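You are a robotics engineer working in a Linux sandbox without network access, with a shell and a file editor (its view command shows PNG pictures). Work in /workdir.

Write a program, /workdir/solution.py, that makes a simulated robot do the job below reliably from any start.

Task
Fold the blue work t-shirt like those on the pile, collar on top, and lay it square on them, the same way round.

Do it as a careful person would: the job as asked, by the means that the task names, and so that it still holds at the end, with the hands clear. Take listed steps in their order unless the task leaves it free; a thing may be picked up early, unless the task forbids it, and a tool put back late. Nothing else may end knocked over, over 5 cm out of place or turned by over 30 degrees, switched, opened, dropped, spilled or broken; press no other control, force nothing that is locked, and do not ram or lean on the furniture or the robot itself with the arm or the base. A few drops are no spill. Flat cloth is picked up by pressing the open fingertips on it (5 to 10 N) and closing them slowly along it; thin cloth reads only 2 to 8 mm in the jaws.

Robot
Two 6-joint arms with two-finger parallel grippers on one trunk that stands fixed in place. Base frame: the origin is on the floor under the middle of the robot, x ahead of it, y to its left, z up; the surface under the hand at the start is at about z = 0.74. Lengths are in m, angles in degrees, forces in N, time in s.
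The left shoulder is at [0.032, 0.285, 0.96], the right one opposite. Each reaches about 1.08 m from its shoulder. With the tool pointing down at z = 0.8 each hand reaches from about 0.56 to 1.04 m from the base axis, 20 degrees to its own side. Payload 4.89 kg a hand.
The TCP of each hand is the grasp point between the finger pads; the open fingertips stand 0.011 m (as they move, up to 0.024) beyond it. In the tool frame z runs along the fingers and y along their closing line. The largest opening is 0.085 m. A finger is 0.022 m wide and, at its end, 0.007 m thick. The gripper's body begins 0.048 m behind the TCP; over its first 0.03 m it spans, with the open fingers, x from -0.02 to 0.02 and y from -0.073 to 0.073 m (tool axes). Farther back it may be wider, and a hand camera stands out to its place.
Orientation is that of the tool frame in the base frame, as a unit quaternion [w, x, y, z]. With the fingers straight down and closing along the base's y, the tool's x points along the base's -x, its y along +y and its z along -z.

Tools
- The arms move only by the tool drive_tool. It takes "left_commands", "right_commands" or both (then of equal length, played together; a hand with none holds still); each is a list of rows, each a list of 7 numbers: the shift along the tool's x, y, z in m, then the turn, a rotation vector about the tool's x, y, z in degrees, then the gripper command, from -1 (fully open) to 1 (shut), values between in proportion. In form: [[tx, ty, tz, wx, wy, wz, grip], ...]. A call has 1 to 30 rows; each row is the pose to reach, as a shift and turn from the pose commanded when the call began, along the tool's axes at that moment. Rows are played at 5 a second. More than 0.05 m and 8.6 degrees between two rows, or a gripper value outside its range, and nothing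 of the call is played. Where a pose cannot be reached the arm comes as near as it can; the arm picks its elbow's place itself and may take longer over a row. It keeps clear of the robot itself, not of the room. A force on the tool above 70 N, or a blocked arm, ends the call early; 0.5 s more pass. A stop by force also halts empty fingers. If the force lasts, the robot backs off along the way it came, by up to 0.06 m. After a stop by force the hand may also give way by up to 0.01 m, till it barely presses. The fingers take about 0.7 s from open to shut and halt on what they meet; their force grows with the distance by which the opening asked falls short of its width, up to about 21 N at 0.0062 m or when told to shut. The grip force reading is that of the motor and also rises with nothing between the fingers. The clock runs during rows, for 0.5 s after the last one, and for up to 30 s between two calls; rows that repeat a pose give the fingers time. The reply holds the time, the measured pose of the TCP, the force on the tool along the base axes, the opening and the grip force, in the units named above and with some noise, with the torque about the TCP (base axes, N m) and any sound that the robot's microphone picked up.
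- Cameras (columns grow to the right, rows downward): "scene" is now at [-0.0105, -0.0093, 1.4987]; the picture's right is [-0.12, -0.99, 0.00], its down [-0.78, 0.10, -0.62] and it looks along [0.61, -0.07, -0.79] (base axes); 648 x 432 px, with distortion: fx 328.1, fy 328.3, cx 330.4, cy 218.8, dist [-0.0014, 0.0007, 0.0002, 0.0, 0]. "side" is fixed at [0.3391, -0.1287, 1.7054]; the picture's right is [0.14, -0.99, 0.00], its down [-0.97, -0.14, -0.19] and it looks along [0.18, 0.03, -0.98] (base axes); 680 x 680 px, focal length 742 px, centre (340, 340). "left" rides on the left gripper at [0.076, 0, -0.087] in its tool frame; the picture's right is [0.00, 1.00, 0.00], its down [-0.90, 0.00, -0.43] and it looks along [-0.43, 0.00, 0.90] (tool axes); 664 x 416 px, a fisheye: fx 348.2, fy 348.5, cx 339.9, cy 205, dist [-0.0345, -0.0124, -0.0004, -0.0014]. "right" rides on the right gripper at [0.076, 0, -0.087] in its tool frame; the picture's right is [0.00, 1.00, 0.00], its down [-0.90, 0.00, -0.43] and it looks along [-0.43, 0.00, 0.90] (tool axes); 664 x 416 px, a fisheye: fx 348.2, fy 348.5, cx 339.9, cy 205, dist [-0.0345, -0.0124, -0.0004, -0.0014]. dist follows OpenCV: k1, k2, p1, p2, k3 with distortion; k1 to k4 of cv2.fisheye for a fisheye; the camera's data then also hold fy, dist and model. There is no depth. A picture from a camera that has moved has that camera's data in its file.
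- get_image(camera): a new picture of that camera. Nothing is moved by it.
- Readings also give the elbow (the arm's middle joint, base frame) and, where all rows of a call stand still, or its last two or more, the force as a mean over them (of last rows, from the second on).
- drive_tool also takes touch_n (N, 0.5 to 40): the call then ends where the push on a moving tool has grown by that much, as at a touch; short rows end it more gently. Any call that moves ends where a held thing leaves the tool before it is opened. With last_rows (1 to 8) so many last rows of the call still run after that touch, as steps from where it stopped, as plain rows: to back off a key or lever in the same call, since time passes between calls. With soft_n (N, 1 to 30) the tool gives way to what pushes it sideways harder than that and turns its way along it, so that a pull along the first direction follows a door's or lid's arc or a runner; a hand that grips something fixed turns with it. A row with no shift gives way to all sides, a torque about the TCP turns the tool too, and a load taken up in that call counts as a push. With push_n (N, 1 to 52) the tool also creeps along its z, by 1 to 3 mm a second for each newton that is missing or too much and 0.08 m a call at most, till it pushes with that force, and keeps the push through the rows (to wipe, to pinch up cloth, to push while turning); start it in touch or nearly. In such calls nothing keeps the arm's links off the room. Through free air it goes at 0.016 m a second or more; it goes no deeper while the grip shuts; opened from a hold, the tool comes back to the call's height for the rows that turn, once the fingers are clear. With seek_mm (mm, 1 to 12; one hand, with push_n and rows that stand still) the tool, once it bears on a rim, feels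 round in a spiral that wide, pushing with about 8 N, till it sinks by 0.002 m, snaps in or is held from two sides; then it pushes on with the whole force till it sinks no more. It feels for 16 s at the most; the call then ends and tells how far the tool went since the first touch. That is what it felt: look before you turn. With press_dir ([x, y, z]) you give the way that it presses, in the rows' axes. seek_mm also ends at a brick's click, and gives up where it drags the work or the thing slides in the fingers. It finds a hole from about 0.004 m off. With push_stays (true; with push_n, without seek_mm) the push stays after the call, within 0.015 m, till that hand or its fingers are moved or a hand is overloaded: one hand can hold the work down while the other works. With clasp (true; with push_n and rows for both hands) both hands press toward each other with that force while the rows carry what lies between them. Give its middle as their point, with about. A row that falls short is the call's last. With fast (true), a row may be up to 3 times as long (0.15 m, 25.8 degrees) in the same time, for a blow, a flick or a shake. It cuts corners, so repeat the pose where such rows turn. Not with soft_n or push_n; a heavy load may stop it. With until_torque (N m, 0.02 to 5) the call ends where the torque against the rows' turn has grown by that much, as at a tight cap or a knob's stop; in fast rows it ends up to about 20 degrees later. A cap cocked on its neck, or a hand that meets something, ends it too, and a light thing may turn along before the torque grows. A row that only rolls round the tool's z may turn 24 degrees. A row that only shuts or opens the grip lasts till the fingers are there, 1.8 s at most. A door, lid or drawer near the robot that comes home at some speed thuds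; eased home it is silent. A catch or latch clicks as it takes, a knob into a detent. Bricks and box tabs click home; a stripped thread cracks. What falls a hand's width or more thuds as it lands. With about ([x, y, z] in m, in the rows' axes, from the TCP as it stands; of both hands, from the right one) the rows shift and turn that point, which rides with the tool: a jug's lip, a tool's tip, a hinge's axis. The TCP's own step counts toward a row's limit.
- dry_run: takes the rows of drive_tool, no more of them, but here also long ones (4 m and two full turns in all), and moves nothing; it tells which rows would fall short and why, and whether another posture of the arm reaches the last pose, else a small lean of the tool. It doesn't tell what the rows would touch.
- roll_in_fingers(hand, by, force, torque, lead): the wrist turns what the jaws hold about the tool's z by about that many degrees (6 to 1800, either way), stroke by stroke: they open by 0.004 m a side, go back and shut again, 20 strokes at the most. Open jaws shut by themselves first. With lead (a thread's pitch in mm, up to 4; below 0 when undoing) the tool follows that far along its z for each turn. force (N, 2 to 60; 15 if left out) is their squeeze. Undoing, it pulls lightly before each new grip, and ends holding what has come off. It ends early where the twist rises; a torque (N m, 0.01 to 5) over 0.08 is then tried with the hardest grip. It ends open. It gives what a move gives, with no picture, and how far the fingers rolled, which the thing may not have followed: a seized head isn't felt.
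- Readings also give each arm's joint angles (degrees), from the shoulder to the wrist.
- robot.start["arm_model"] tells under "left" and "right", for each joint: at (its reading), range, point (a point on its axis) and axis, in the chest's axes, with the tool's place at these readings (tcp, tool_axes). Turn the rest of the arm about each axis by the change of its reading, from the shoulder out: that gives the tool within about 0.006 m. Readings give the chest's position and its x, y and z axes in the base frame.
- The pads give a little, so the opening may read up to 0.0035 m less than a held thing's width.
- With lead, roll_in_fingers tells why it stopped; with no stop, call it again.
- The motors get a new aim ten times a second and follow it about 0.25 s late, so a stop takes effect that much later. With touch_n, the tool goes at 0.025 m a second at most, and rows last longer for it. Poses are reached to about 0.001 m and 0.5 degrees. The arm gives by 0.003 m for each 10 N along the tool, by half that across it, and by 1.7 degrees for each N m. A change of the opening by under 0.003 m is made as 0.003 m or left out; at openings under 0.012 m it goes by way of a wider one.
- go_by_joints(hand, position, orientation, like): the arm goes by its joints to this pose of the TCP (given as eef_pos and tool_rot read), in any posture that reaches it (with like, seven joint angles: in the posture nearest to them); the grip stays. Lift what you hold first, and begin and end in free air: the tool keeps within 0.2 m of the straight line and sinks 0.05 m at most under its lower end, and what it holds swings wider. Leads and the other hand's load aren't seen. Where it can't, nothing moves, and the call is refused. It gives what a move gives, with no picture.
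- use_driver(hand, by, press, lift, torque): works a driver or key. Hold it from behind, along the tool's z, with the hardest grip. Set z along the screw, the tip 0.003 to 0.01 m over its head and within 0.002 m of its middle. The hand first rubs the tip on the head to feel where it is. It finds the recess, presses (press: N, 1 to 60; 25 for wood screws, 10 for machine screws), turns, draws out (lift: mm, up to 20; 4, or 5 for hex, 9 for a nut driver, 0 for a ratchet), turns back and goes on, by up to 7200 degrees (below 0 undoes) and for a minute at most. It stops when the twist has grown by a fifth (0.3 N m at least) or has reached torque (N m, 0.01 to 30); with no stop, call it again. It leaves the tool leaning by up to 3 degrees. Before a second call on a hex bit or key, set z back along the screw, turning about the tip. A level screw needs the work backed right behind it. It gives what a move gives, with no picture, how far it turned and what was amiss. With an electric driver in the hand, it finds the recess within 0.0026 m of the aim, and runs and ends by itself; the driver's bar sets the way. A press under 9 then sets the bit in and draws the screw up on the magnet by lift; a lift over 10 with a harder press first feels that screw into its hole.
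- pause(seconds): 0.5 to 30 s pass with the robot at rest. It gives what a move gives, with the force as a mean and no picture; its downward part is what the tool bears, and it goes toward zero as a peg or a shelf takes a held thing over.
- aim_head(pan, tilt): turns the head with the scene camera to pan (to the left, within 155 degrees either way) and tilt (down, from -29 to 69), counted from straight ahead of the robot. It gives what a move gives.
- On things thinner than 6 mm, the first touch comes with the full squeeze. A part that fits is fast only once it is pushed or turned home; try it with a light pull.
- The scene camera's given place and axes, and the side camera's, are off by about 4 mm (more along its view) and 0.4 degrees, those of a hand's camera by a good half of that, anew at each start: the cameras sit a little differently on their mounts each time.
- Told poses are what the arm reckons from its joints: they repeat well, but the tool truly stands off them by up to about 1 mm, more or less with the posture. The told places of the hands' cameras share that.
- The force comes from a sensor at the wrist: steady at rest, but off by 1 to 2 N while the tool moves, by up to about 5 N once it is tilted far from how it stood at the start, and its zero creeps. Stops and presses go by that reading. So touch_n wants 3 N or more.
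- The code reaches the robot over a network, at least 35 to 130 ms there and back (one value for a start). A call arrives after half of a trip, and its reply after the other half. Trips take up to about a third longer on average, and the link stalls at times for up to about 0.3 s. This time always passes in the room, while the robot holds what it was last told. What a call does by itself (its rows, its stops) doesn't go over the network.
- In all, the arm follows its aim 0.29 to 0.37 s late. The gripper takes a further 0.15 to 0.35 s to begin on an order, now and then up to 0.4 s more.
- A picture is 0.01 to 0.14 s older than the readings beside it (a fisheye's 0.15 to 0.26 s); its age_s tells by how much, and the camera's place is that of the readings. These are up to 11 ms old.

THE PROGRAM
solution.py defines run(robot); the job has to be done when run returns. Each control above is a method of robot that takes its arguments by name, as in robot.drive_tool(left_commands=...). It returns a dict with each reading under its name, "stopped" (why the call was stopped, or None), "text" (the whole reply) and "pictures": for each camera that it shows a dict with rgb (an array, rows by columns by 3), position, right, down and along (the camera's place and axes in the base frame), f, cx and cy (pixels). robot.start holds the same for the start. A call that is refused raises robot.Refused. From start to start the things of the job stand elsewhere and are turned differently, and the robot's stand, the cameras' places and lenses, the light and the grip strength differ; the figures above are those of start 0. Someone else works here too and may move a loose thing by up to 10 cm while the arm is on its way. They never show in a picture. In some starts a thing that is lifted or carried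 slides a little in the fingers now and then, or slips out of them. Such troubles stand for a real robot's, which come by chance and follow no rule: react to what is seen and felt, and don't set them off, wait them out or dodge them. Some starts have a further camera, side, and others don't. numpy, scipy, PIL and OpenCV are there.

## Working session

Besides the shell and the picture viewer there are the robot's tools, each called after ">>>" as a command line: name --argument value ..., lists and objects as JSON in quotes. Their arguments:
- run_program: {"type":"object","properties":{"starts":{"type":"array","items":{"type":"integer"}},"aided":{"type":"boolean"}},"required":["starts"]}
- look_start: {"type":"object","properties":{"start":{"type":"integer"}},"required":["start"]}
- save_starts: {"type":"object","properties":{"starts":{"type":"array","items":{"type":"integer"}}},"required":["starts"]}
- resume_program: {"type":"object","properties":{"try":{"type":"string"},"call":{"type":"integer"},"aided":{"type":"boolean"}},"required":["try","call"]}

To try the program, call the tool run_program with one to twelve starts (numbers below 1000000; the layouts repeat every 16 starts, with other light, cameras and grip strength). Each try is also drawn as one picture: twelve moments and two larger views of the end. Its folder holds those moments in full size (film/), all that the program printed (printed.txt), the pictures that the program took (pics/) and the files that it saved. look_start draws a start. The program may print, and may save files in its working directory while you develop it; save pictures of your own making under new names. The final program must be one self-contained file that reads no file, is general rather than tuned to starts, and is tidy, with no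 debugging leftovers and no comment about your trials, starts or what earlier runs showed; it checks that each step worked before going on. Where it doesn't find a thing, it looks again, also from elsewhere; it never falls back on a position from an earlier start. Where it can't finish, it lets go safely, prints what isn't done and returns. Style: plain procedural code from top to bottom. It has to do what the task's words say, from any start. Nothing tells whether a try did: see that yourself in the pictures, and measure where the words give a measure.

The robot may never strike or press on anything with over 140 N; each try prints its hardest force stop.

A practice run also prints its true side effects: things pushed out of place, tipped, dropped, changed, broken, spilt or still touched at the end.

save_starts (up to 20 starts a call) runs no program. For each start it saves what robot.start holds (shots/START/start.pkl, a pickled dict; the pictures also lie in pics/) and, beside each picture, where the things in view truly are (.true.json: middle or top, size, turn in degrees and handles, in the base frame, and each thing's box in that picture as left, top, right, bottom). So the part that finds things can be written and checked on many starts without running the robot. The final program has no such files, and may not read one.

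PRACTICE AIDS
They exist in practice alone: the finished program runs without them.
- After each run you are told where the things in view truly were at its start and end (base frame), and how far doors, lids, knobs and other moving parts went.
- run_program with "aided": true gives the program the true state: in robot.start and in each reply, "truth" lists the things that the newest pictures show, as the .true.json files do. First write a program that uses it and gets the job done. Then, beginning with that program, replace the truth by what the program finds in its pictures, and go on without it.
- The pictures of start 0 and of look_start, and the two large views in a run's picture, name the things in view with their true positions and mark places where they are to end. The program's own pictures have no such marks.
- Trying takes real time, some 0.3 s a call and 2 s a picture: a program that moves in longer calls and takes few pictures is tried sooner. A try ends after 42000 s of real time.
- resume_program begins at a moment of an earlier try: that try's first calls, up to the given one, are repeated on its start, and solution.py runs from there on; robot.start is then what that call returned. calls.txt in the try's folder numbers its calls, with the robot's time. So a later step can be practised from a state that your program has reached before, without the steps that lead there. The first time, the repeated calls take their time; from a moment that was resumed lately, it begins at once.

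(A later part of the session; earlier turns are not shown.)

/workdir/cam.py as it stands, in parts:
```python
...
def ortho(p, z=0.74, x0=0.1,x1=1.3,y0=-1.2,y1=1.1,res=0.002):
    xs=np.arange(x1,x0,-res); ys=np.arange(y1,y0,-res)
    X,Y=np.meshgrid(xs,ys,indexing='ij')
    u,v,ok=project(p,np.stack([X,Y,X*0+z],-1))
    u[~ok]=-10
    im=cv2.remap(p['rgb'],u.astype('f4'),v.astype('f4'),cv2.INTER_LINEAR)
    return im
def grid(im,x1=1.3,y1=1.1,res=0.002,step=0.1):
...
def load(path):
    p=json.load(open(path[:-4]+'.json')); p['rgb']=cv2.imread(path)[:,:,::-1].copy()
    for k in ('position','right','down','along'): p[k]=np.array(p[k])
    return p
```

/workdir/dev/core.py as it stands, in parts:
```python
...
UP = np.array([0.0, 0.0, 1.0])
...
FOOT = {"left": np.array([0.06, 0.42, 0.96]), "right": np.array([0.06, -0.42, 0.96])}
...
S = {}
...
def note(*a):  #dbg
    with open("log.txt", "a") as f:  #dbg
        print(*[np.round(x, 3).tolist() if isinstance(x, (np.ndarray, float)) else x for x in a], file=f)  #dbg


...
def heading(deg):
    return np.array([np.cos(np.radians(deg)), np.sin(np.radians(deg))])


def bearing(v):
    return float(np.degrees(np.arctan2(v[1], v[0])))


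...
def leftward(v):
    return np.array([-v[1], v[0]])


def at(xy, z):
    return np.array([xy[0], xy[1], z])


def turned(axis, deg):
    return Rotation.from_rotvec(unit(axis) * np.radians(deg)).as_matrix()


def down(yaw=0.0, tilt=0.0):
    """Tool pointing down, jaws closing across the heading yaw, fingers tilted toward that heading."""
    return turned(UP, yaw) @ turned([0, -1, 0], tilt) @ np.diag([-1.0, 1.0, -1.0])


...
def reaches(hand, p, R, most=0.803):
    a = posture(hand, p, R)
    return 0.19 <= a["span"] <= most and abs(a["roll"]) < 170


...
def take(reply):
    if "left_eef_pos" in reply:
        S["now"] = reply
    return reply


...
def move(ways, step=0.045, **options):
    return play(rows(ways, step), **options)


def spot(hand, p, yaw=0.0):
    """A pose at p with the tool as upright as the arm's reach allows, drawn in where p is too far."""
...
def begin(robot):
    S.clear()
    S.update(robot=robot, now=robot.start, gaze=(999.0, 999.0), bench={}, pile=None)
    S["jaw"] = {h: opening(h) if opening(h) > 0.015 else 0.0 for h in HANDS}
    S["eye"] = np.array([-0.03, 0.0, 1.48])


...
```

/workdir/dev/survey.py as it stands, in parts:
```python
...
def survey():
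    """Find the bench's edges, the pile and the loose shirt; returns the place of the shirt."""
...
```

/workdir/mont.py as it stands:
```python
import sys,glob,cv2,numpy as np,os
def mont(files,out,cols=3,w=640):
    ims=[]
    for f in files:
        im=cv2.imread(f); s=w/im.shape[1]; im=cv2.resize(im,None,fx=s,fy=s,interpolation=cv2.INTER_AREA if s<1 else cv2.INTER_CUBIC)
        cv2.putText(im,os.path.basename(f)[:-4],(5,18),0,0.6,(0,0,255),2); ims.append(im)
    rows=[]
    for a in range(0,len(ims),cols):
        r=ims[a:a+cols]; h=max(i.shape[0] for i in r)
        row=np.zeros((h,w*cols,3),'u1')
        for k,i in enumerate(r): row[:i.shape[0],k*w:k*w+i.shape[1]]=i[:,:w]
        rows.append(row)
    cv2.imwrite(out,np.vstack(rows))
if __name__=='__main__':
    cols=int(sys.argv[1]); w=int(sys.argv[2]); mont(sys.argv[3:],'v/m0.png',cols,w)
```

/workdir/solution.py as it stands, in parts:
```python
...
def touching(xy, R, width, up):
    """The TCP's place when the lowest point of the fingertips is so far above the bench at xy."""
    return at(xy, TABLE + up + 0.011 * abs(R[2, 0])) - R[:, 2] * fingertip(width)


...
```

View /workdir/v/m1.png

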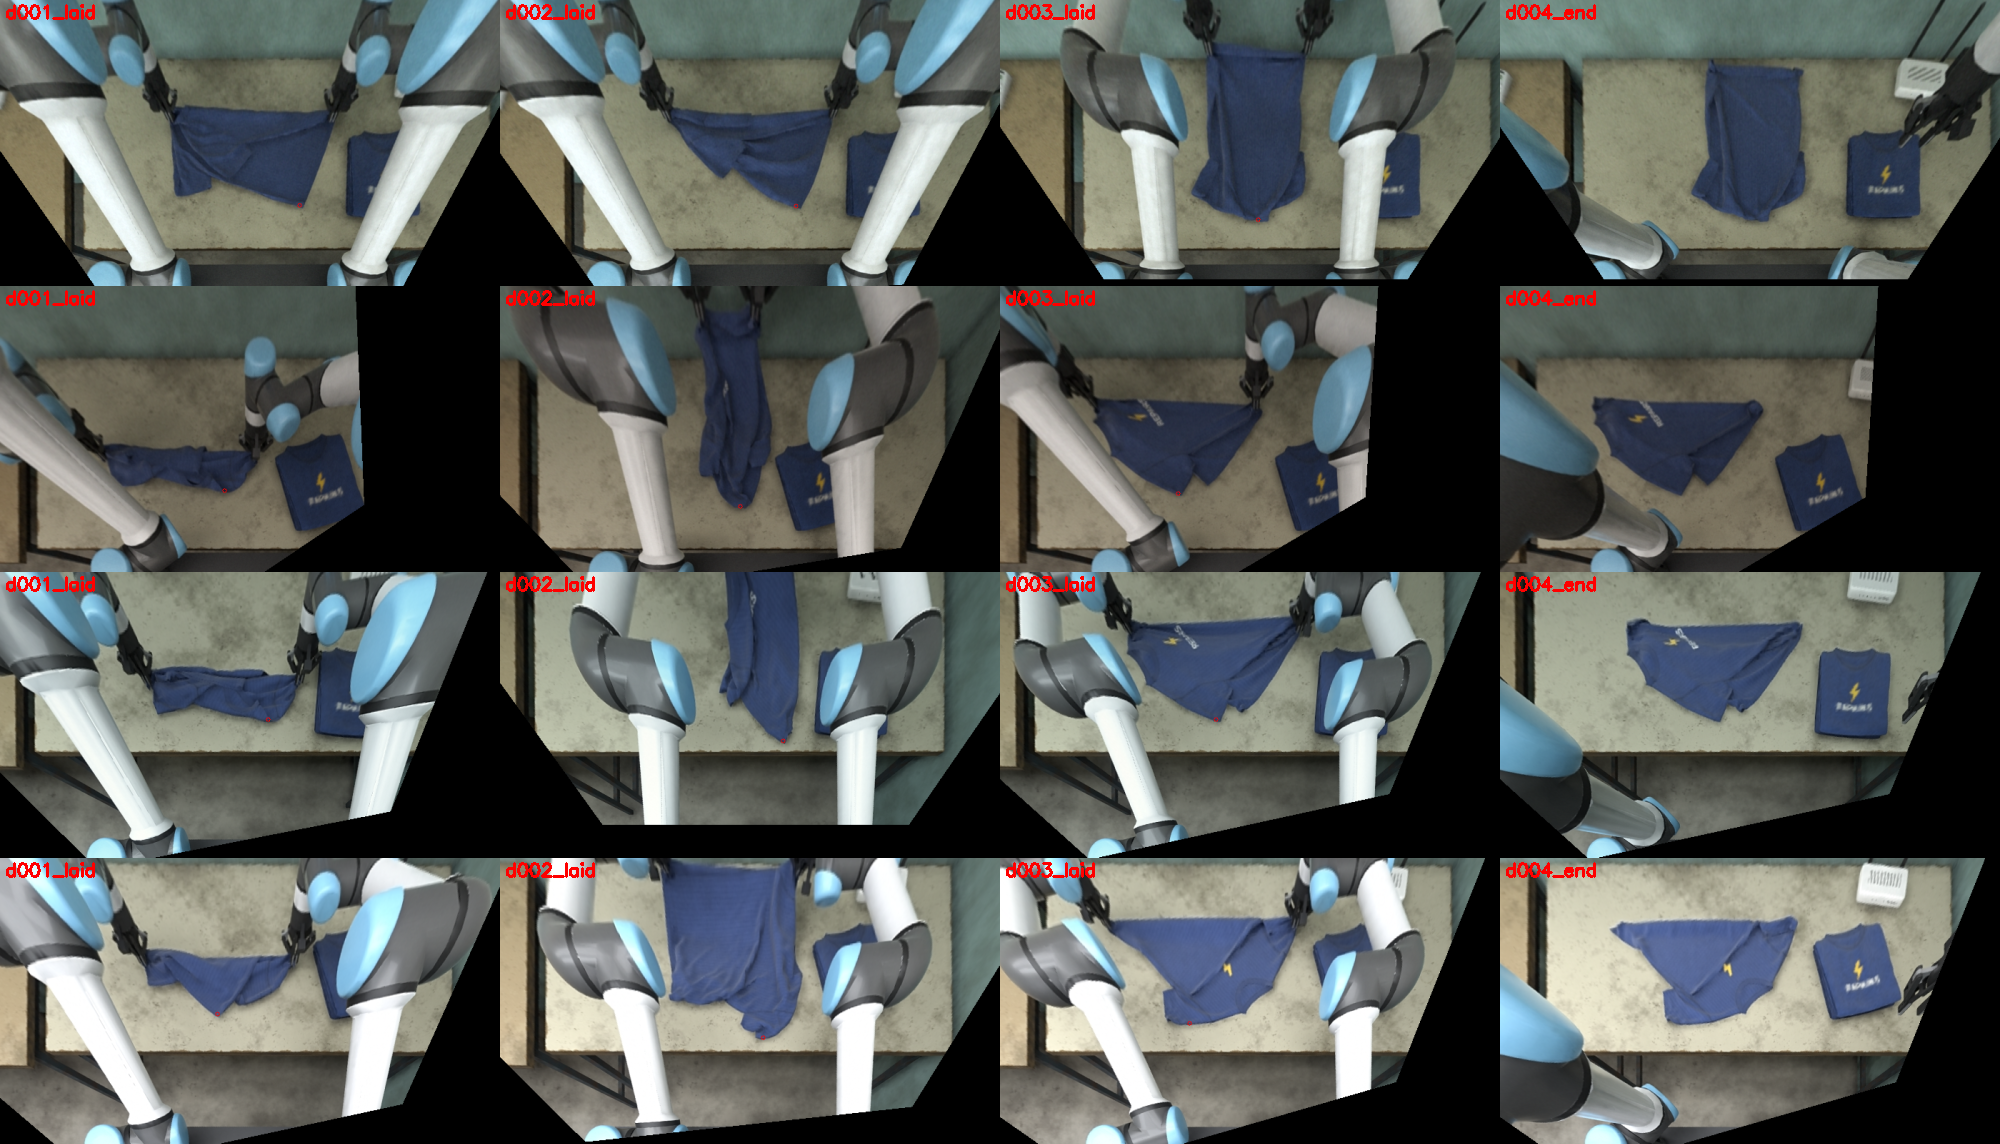

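View /workdir/v/m0.png

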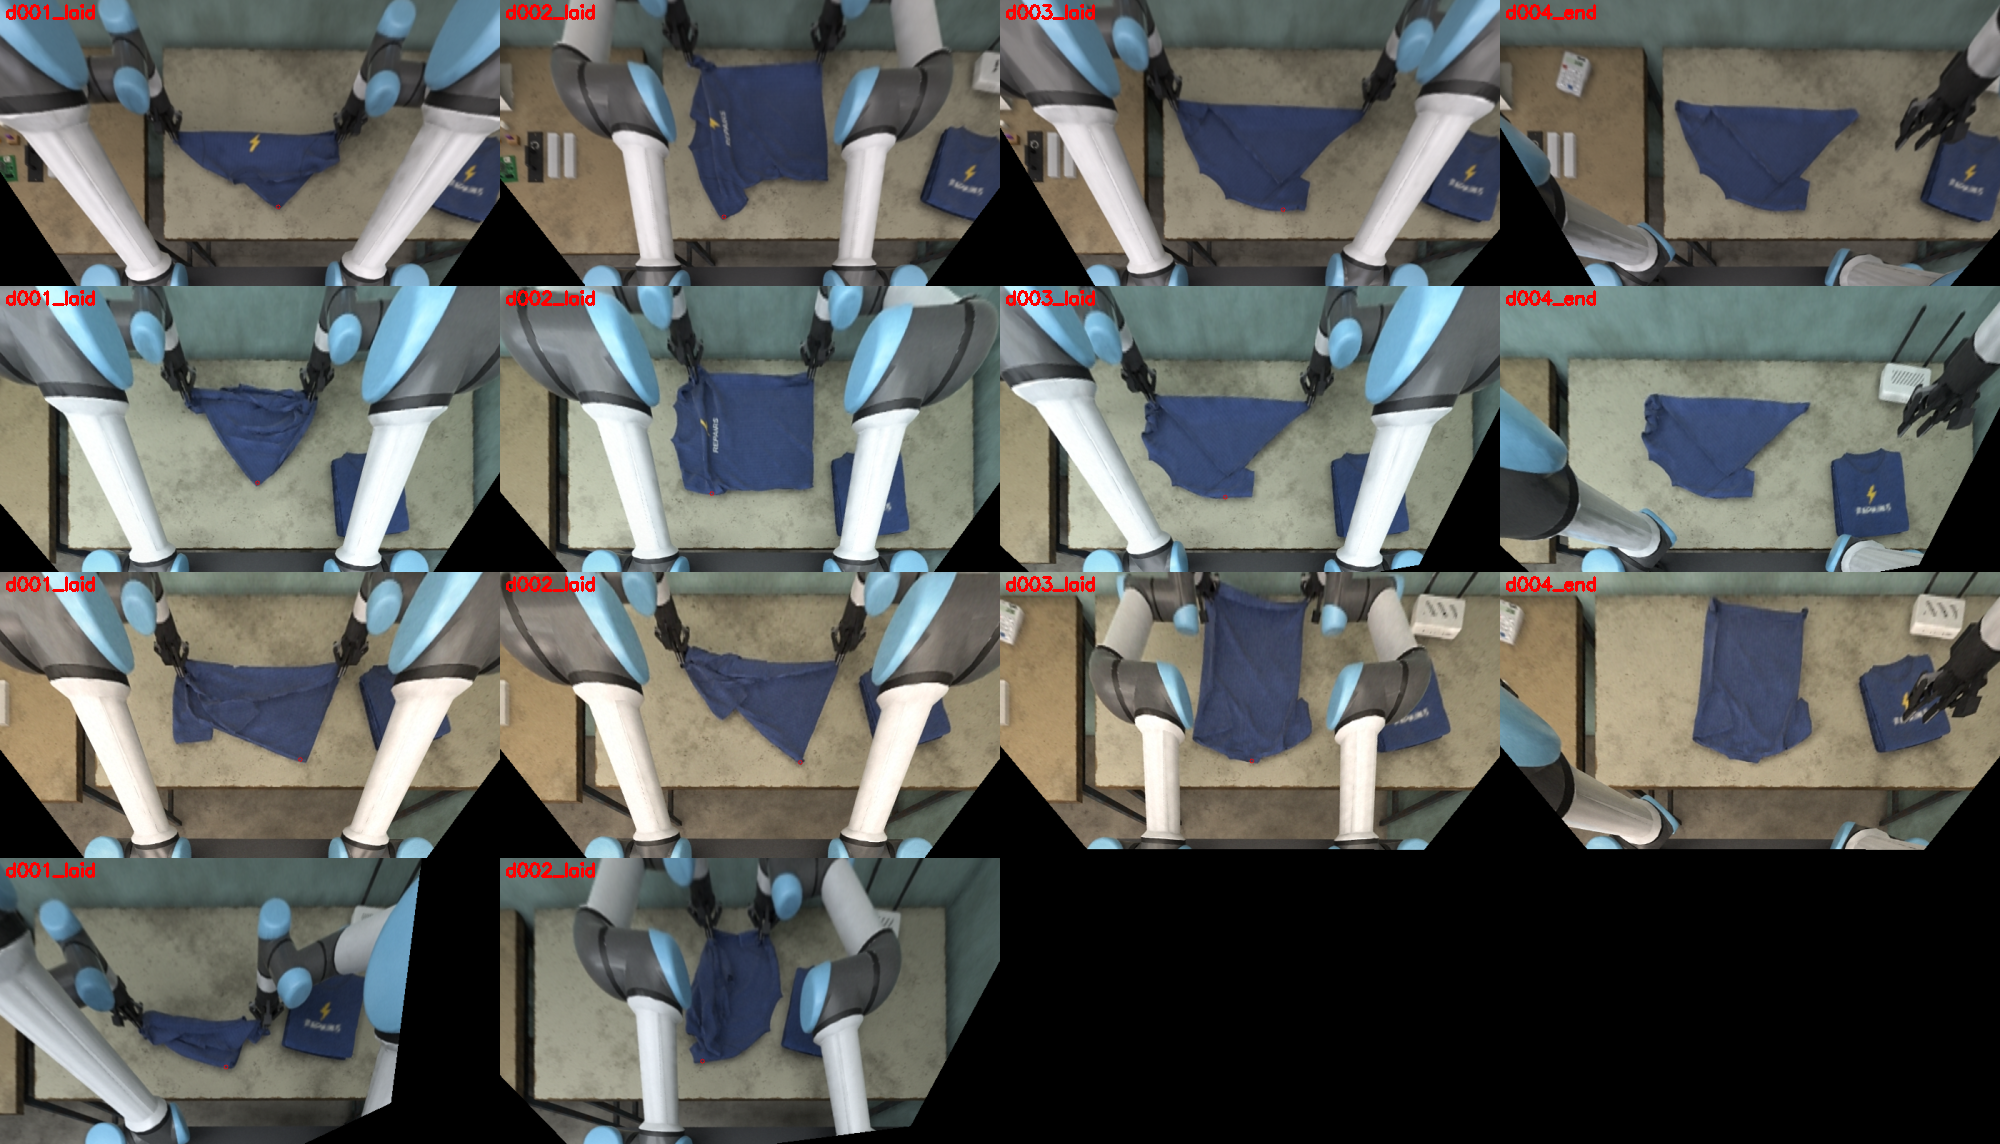

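```bash
cd /workdir && ls runs/008_start{0,7,8,4,14}/pics/*side.png; python3 mont.py 3 660 $(ls runs/008_start0/pics/*side.png | sed -n '2,4p') $(ls runs/008_start8/pics/*side.png | sed -n '2,4p'); for s in 8 7 4; do echo $s; grep -A1 -B1 "^depth" runs/008_start$s/log.txt | cut -c1-200; grep -B2 "^depth" runs/008_start$s/log.txt | grep "^t=" | cut -c1-200; done
```

```text
runs/008_start0/pics/000_side.png
runs/008_start0/pics/038_side.png
runs/008_start0/pics/056_side.png
runs/008_start0/pics/073_side.png
runs/008_start14/pics/000_side.png
runs/008_start14/pics/036_side.png
runs/008_start14/pics/054_side.png
runs/008_start14/pics/071_side.png
runs/008_start4/pics/000_side.png
runs/008_start4/pics/036_side.png
runs/008_start4/pics/054_side.png
runs/008_start4/pics/073_side.png
runs/008_start7/pics/000_side.png
runs/008_start7/pics/046_side.png
runs/008_start7/pics/064_side.png
runs/008_start7/pics/082_side.png
runs/008_start8/pics/000_side.png
runs/008_start8/pics/037_side.png
runs/008_start8/pics/055_side.png
runs/008_start8/pics/073_side.png
8
   truth scene [[0.543, -0.099, 1.414], [0.542, 0.12, 1.045], [0.553, 0.398, 1.399], [0.54, -0.093, 1.362]] [0.588, 0.256, 1.413] 0.15 1.453
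depth 0.416
t=51.1 n=23 real=204 | l [0.796 0.279 0.785] F[-0.2, -1.1, 0.8] w=0.0087 | r [ 0.799 -0.221  0.787] F[-1.4, 0.8, 2.2] w=0.0071
--
   truth scene [[0.571, -0.107, 0.974], [0.542, -0.083, 1.427], [0.544, 0.381, 1.405], [0.63, 0.373, 0.847]] [0.529, 0.457, 1.196] 0.11 1.451
depth 0.548
t=76.9 n=25 real=154 | l [0.878 0.249 0.799] F[-0.5, -0.8, 0.8] w=0.0087 | r [ 0.878 -0.22   0.799] F[-0.2, 0.8, 0.6] w=0.0028
--
   truth scene [[0.543, 0.159, 1.121], [0.538, -0.172, 1.432], [0.606, 0.102, 0.984], [0.578, 0.458, 1.342]] [0.582, 0.429, 1.123] 0.14 1.444
depth 0.412
t=103.2 n=23 real=72 | l [0.791 0.422 0.786] F[-0.1, -1.7, 1.2] w=0.0069 | r [ 0.79  -0.222  0.784] F[-0.7, 1.4, 0.7] w=0.0032
t=44.0 n=1 real=35 | l [0.557 0.399 1.444] F[0.7, -1.1, -0.4] w=0.0087 | r [ 0.552 -0.103  1.449] F[-0.7, 1.3, -0.9] w=0.0071
t=69.6 n=1 real=19 | l [0.55  0.385 1.449] F[0.3, -1.3, -0.1] w=0.0087 | r [ 0.553 -0.086  1.446] F[-0.4, 0.9, -0.6] w=0.0037
t=96.2 n=1 real=14 | l [0.552 0.472 1.445] F[-0.3, -0.6, -1.0] w=0.0069 | r [ 0.551 -0.174  1.45 ] F[-0.2, 1.3, -0.4] w=0.0032
7
   truth scene [[0.533, -0.377, 1.431], [0.584, -0.126, 1.113], [0.558, 0.291, 1.426], [0.53, -0.366, 1.322]] [0.566, -0.02, 1.237] 0.16 1.45
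depth 0.312
t=68.0 n=22 real=139 | l [0.692 0.329 0.785] F[-0.8, -0.4, 0.1] w=0.0052 | r [ 0.691 -0.343  0.785] F[0.0, 0.3, -0.2] w=0.0044
--
   truth scene [[0.543, -0.346, 0.979], [0.529, -0.302, 1.424], [0.561, 0.211, 1.429], [0.58, 0.095, 0.786]] [0.617, 0.227, 1.122] 0.12 1.443
depth 0.656
t=95.1 n=26 real=134 | l [0.973 0.259 0.81 ] F[-0.7, -0.8, 0.3] w=0.0036 | r [ 0.974 -0.253  0.811] F[0.1, 0.3, -0.1] w=0.0028
--
   truth scene [[0.566, -0.098, 1.118], [0.529, -0.424, 1.429], [0.592, -0.169, 0.986], [0.552, 0.344, 1.424]] [0.575, 0.179, 1.106] 0.15 1.442
depth 0.432
t=123.5 n=23 real=98 | l [0.815 0.325 0.786] F[-0.6, -0.5, 0.1] w=0.0036 | r [ 0.814 -0.448  0.786] F[0.1, 0.9, -0.1] w=0.0028
t=61.3 n=1 real=27 | l [0.548 0.293 1.448] F[0.0, -1.3, -0.6] w=0.0048 | r [ 0.55  -0.378  1.45 ] F[0.4, 0.8, -1.2] w=0.0044
t=86.7 n=1 real=19 | l [0.551 0.213 1.45 ] F[0.0, -1.3, -1.3] w=0.0036 | r [ 0.552 -0.297  1.447] F[-0.1, 1.0, -0.7] w=0.0028
t=116.5 n=1 real=15 | l [0.55  0.345 1.449] F[-0.1, -0.9, -0.9] w=0.0036 | r [ 0.55  -0.431  1.45 ] F[0.7, 0.5, -0.8] w=0.0028
4
   truth scene [[0.537, 0.528, 1.428], [0.546, 0.222, 1.182], [0.584, -0.081, 1.429], [0.553, 0.514, 1.326]] [0.559, 0.16, 1.31] 0.17 1.446
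depth 0.28
t=51.5 n=22 real=187 | l [0.84  0.462 0.786] F[0.0, -1.1, -0.3] w=0.004 | r [ 0.846 -0.149  0.787] F[0.3, 0.7, 0.2] w=0.0047
--
   truth scene [[0.563, 0.488, 0.993], [0.541, 0.462, 1.416], [0.584, -0.011, 1.436], [0.572, 0.089, 0.805]] [0.622, -0.032, 1.109] 0.13 1.454
depth 0.624
t=78.3 n=22 real=121 | l [1.062 0.325 0.879] F[0.5, -1.6, 0.2] w=0.002 | r [ 1.058 -0.153  0.875] F[-0.1, -0.8, 0.1] w=0.0047
--
   truth scene [[0.568, 0.28, 1.141], [0.54, 0.603, 1.42], [0.589, 0.344, 0.996], [0.534, -0.161, 1.428]] [0.576, -0.006, 1.113] 0.14 1.446
depth 0.432
t=108.7 n=21 real=106 | l [0.994 0.609 0.784] F[-0.5, -1.6, -0.2] w=0.002 | r [ 0.996 -0.155  0.787] F[0.1, 0.7, 0.0] w=0.0045
t=44.2 n=1 real=29 | l [0.55  0.526 1.45 ] F[-0.1, -1.3, -1.3] w=0.004 | r [ 0.552 -0.087  1.447] F[0.3, 0.1, -0.2] w=0.0047
t=71.0 n=1 real=17 | l [0.552 0.459 1.447] F[0.4, -1.1, -0.5] w=0.002 | r [ 0.552 -0.021  1.45 ] F[0.1, -0.5, 0.2] w=0.0047
t=101.6 n=1 real=13 | l [0.55  0.6   1.451] F[-0.1, -1.4, -1.1] w=0.002 | r [ 0.551 -0.164  1.448] F[-0.1, 0.2, -0.3] w=0.0045
```

View /workdir/v/m0.png

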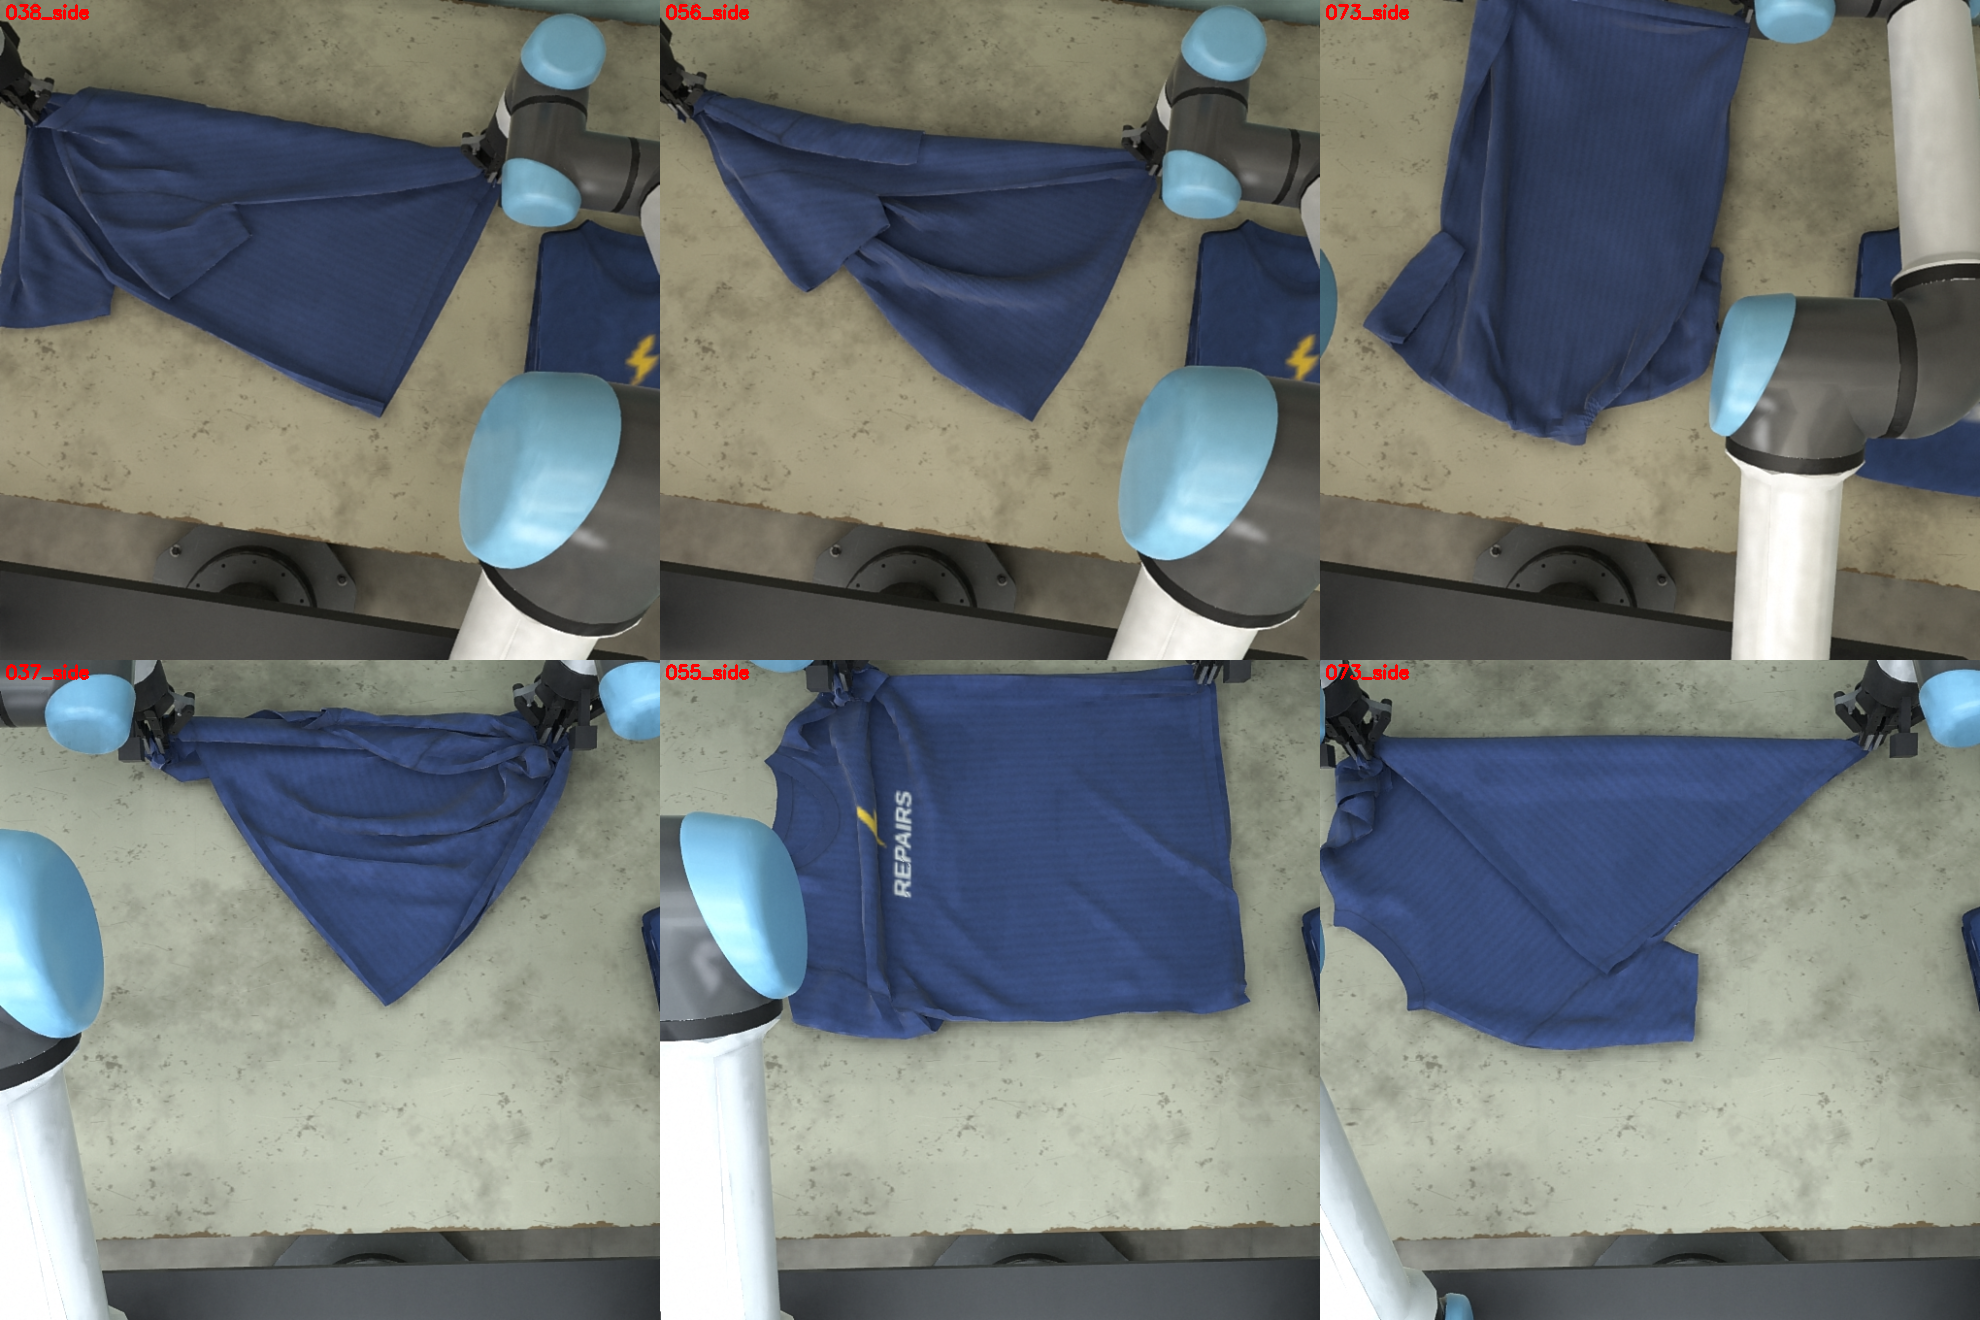

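```bash
cd /workdir && cat > t5.py <<'E'
import cam,cv2,numpy as np,sys
ims=[]
for f,(x1,y1) in [('runs/008_start8/pics/055_side.png',(1.0,0.5)),('runs/008_start8/pics/073_side.png',(1.0,0.6))]:
    p=cam.load(f)
    im=cam.ortho(p,z=0.744,x0=x1-0.75,x1=x1,y0=y1-0.9,y1=y1,res=0.001)
    im=(255*(im/255.)**0.7).astype('u1')
    ims.append(cam.grid(im,x1=x1,y1=y1,res=0.001)[:750,:900,::-1])
cv2.imwrite('v/m0.png',np.hstack(ims))
ims=[]
import glob
for f,(x1,y1) in [(sorted(glob.glob('runs/008_start7/pics/*scene.png'))[-1],(1.0,0.45)),(sorted(glob.glob('runs/008_start4/pics/*scene.png'))[-1],(1.2,0.7))]:
    p=cam.load(f)
    im=cam.ortho(p,z=0.744,x0=x1-0.75,x1=x1,y0=y1-0.95,y1=y1,res=0.001)
    im=(255*(im/255.)**0.7).astype('u1')
    ims.append(cam.grid(im,x1=x1,y1=y1,res=0.001)[:750,:950,::-1])
cv2.imwrite('v/m1.png',np.hstack(ims))
E
python3 t5.py
```

```text
(no output)
```

View /workdir/v/m0.png

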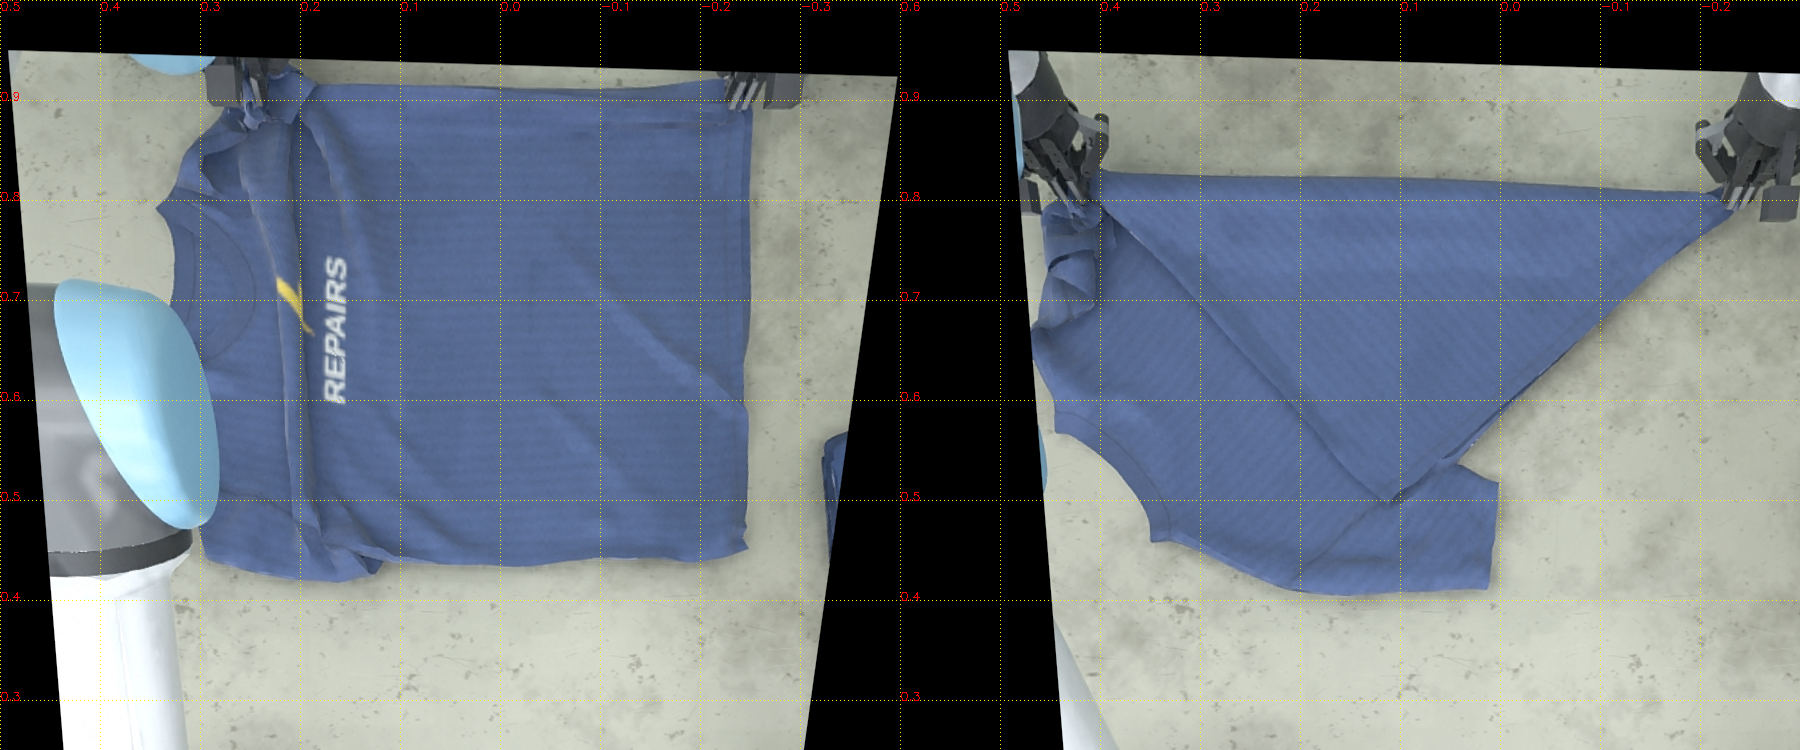

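View /workdir/v/m1.png

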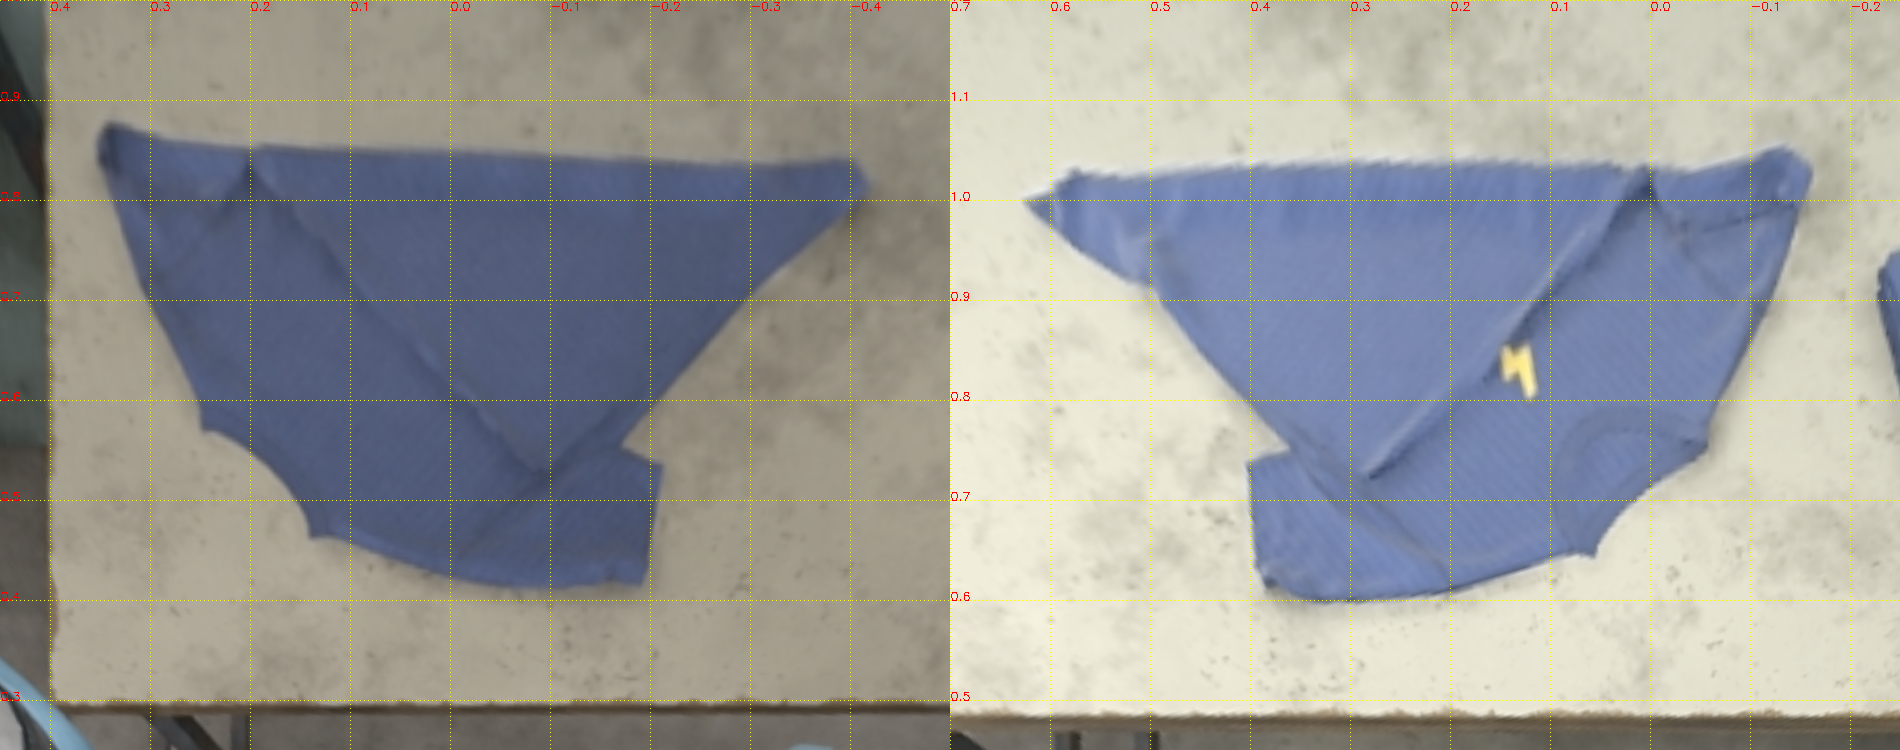

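```bash
cd /workdir && for s in 0 1 3 4 7 8 10 14; do grep "^pile" runs/008_start$s/log.txt; done; cat > t6.py <<'E'
exec(open('dev/core.py').read())
P={0:(0.542,-0.512,-89),1:(0.465,-0.241,-71),2:(0.532,-0.461,-87),3:(0.775,-0.39,-92),4:(0.81,-0.41,-75),5:(0.538,-0.479,-95),6:(0.538,-0.295,-103),7:(0.562,-0.878,-107),8:(0.42,-0.468,-83),9:(0.607,-0.564,-104),10:(0.64,-0.262,-100),11:(0.626,-0.464,-73),12:(0.745,-0.48,-82),13:(0.592,-0.432,-77),14:(0.727,-0.581,-73),15:(0.574,-0.375,-77)}
def ok(p,limit):
    axis=np.cross(at(p-FOOT['left'],0),UP)
    return any(reaches('left',p,turned(axis,a)@down(-30),0.81) for a in range(0,limit+1,4))
for k,(x,y,yaw) in P.items():
    a=heading(yaw+90); l=leftward(a); out=[]
    for along,z,lim in ((0.079,0.78+0.59,110),(-0.186,0.78+0.32,110),(0.135,0.80,58)):
        p=np.array([x,y])+a*along+l*0.13
        s=0
        while not ok(at(p+[0,s],z),lim): s+=0.01
        out.append(round(s,2))
    print(k,out)
E
python3 t6.py
```

```text
pile [0.545, -0.516] [-1.0, 0.0] 0.339 0.291 bench {'front': 0.262, 'back': 1.051, 'left': 0.736, 'right': -0.98}
pile [0.462, -0.242] [0.953, 0.303] 0.353 0.287 bench {'front': 0.202, 'back': 0.988, 'right': -0.779, 'left': 0.928}
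pile [0.772, -0.387] [-0.999, 0.048] 0.36 0.288 bench {'front': 0.553, 'back': 1.348, 'left': 0.943, 'right': -0.776}
pile [0.81, -0.405] [0.964, 0.267] 0.344 0.285 bench {'front': 0.502, 'back': 1.27, 'left': 0.892, 'right': -0.806}
pile [0.556, -0.873] [-0.96, 0.28] 0.35 0.279 bench {'front': 0.31, 'back': 1.075, 'left': 0.397, 'right': -1.298}
pile [0.418, -0.455] [0.994, 0.108] 0.342 0.293 bench {'front': 0.208, 'back': 0.979, 'right': -0.899, 'left': 0.799}
pile [0.634, -0.263] [-0.981, 0.196] 0.357 0.279 bench {'front': 0.295, 'back': 1.087, 'left': 0.94, 'right': -0.776}
pile [0.729, -0.59] [0.967, 0.256] 0.357 0.305 bench {'front': 0.406, 'back': 1.201, 'left': 0.685, 'right': -1.04}
0 [0, 0, 0]
1 [0, 0, 0]
2 [0, 0, 0]
3 [0.08, 0, 0.05]
4 [0.08, 0, 0.02]
5 [0, 0, 0]
6 [0, 0, 0]
7 [0.41, 0.11, 0.38]
8 [0, 0, 0]
9 [0.13, 0, 0.1]
10 [0, 0, 0]
11 [0, 0, 0]
12 [0.1, 0, 0.05]
13 [0, 0, 0]
14 [0.15, 0, 0.09]
15 [0, 0, 0]
```

```bash
cd /workdir && cat > dev/e8.py <<'E'

def piles(robot):
    r = take(robot.get_image(camera="right"))
    T = [t for t in r["truth"] if t["name"].startswith("folded")]
    note("PILE", [(t["centre"], t["yaw"]) for t in T])
    return T

def run(robot):
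    begin(robot)
    heap = survey()
    mid, axis, L, W = S["pile"]
    axis = axis * np.sign(axis[0]); left = leftward(axis)
    yaw = bearing(axis)
    move({"right": [spot("right", at(mid, 1.0), yaw)]})
    piles(robot)
    top = abs(mid[1] + 0.515) < 0.02 or mid[0] > 0.7
    if top:
        R = down(yaw + 90)
        w = 0.08
        press = 0.003 if mid[0] < 0.7 else 0.008
        P = lambda xy, up: (touching(xy, R, w, up), R, w)
        move({"right": [P(mid, 0.1), P(mid, 0.05), P(mid, 0.042), P(mid, 0.039 - press)]})
        move({"right": [P(mid + left * 0.08, 0.039 - press)]}, step=0.02)
        piles(robot)
        move({"right": [P(mid, 0.039 - press)]}, step=0.02)
        move({"right": [P(mid, 0.25)]})
        piles(robot)
    else:
        R = down(yaw + 90)
        w = 0.08
        far = 0.12
        P = lambda xy, up: (touching(xy, R, w, up), R, w)
        a = mid - left * (W / 2 + 0.045)
        move({"right": [P(a, 0.15), P(a, 0.03), P(a, 0.006)]})
        move({"right": [P(a + left * (far + 0.034), 0.006)]}, step=0.02)
        move({"right": [P(a + left * far, 0.006), P(a + left * far, 0.15), P(mid + left * far, 0.25)]})
        piles(robot)
        b = mid + left * (W / 2 + 0.045 + far)
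        move({"right": [P(b, 0.2), P(b, 0.03), P(b, 0.006)]})
        move({"right": [P(b - left * (far + 0.034), 0.006)]}, step=0.02)
        move({"right": [P(b - left * far, 0.006), P(b - left * far, 0.15), P(mid, 0.25)]})
        piles(robot)
E
cat dev/core.py dev/survey.py dev/e8.py > solution.py
```

```text
(no output)
```

>>> run_program --starts '[0,14,9,2]' --aided true

```text
start 0: the program crashed; ended at 10 s after 8 calls; force stops 0; side effects: none; picture: runs/009_start0/film.png
truly, at the start (base frame, m): blue work t-shirt middle [0.54, -0.075, 0.781], its own corners (two of the hem, then the upper outer ends) [[0.399, -0.052, 0.742], [0.538, -0.056, 0.741], [0.467, -0.164, 0.743], [0.46, -0.007, 0.741]], the middle of its top edge [0.68, -0.062, 0.749], 13% lying open; folded blue work t-shirt middle [0.542, -0.512, 0.769], turned -89.0 degrees; folded blue work t-shirt middle [0.559, -0.508, 0.749], turned -92.0 degrees
truly, at the end (base frame, m): blue work t-shirt middle [0.54, -0.075, 0.781], its own corners (two of the hem, then the upper outer ends) [[0.399, -0.052, 0.742], [0.538, -0.056, 0.741], [0.467, -0.164, 0.743], [0.46, -0.007, 0.741]], the middle of its top edge [0.68, -0.062, 0.749], 13% lying open; folded blue work t-shirt middle [0.542, -0.512, 0.769], turned -89.0 degrees; folded blue work t-shirt middle [0.559, -0.508, 0.749], turned -92.0 degrees
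Traceback (most recent call last):
  File "solution.py", line 422, in run
    move({"right": [P(mid, 0.1), P(mid, 0.05), P(mid, 0.042), P(mid, 0.039 - press)]})
                    ~^^^^^^^^^^
  File "solution.py", line 421, in <lambda>
    P = lambda xy, up: (touching(xy, R, w, up), R, w)
                        ^^^^^^^^
NameError: name 'touching' is not defined

start 14: the program crashed; ended at 10 s after 8 calls; force stops 0; side effects: none; picture: runs/009_start14/film.png
truly, at the start (base frame, m): blue work t-shirt middle [0.704, -0.127, 0.781], its own corners (two of the hem, then the upper outer ends) [[0.561, -0.127, 0.742], [0.698, -0.11, 0.741], [0.645, -0.227, 0.743], [0.614, -0.073, 0.741]], the middle of its top edge [0.84, -0.094, 0.749], 13% lying open; folded blue work t-shirt middle [0.727, -0.581, 0.769], turned -73.0 degrees; folded blue work t-shirt middle [0.739, -0.572, 0.749], turned -76.0 degrees
truly, at the end (base frame, m): blue work t-shirt middle [0.704, -0.127, 0.781], its own corners (two of the hem, then the upper outer ends) [[0.561, -0.127, 0.742], [0.698, -0.11, 0.741], [0.645, -0.227, 0.743], [0.614, -0.073, 0.741]], the middle of its top edge [0.84, -0.094, 0.749], 13% lying open; folded blue work t-shirt middle [0.727, -0.581, 0.769], turned -73.0 degrees; folded blue work t-shirt middle [0.739, -0.572, 0.749], turned -76.0 degrees; router middle [1.085, -0.719, 0.825], turned -98.0 degrees
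Traceback (most recent call last):
  File "solution.py", line 422, in run
    move({"right": [P(mid, 0.1), P(mid, 0.05), P(mid, 0.042), P(mid, 0.039 - press)]})
                    ~^^^^^^^^^^
  File "solution.py", line 421, in <lambda>
    P = lambda xy, up: (touching(xy, R, w, up), R, w)
                        ^^^^^^^^
NameError: name 'touching' is not defined

start 9: the program crashed; ended at 9 s after 8 calls; force stops 0; side effects: none; picture: runs/009_start9/film.png
truly, at the start (base frame, m): blue work t-shirt middle [0.567, -0.054, 0.781], its own corners (two of the hem, then the upper outer ends) [[0.425, -0.042, 0.742], [0.563, -0.036, 0.741], [0.501, -0.148, 0.743], [0.482, 0.007, 0.741]], the middle of its top edge [0.706, -0.03, 0.749], 13% lying open; folded blue work t-shirt middle [0.607, -0.564, 0.769], turned -104.0 degrees; folded blue work t-shirt middle [0.622, -0.558, 0.749], turned -107.0 degrees
truly, at the end (base frame, m): blue work t-shirt middle [0.567, -0.054, 0.781], its own corners (two of the hem, then the upper outer ends) [[0.425, -0.042, 0.742], [0.563, -0.036, 0.741], [0.501, -0.148, 0.743], [0.482, 0.007, 0.741]], the middle of its top edge [0.706, -0.03, 0.749], 13% lying open; folded blue work t-shirt middle [0.607, -0.564, 0.769], turned -104.0 degrees; folded blue work t-shirt middle [0.622, -0.558, 0.749], turned -107.0 degrees
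Traceback (most recent call last):
  File "solution.py", line 434, in run
    move({"right": [P(a, 0.15), P(a, 0.03), P(a, 0.006)]})
                    ~^^^^^^^^^
  File "solution.py", line 432, in <lambda>
    P = lambda xy, up: (touching(xy, R, w, up), R, w)
                        ^^^^^^^^
NameError: name 'touching' is not defined

start 2: the program crashed; ended at 8 s after 8 calls; force stops 0; side effects: none; picture: runs/009_start2/film.png
truly, at the start (base frame, m): blue work t-shirt middle [0.553, 0.116, 0.781], its own corners (two of the hem, then the upper outer ends) [[0.413, 0.092, 0.742], [0.545, 0.132, 0.741], [0.512, 0.008, 0.743], [0.456, 0.154, 0.741]], the middle of its top edge [0.682, 0.172, 0.749], 13% lying open; folded blue work t-shirt middle [0.532, -0.461, 0.769], turned -87.0 degrees; folded blue work t-shirt middle [0.548, -0.454, 0.749], turned -90.0 degrees
truly, at the end (base frame, m): blue work t-shirt middle [0.553, 0.116, 0.781], its own corners (two of the hem, then the upper outer ends) [[0.413, 0.092, 0.742], [0.545, 0.132, 0.741], [0.512, 0.008, 0.743], [0.456, 0.154, 0.741]], the middle of its top edge [0.682, 0.172, 0.749], 13% lying open; folded blue work t-shirt middle [0.532, -0.461, 0.769], turned -87.0 degrees; folded blue work t-shirt middle [0.548, -0.454, 0.749], turned -90.0 degrees
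Traceback (most recent call last):
  File "solution.py", line 434, in run
    move({"right": [P(a, 0.15), P(a, 0.03), P(a, 0.006)]})
                    ~^^^^^^^^^
  File "solution.py", line 432, in <lambda>
    P = lambda xy, up: (touching(xy, R, w, up), R, w)
                        ^^^^^^^^
NameError: name 'touching' is not defined
```

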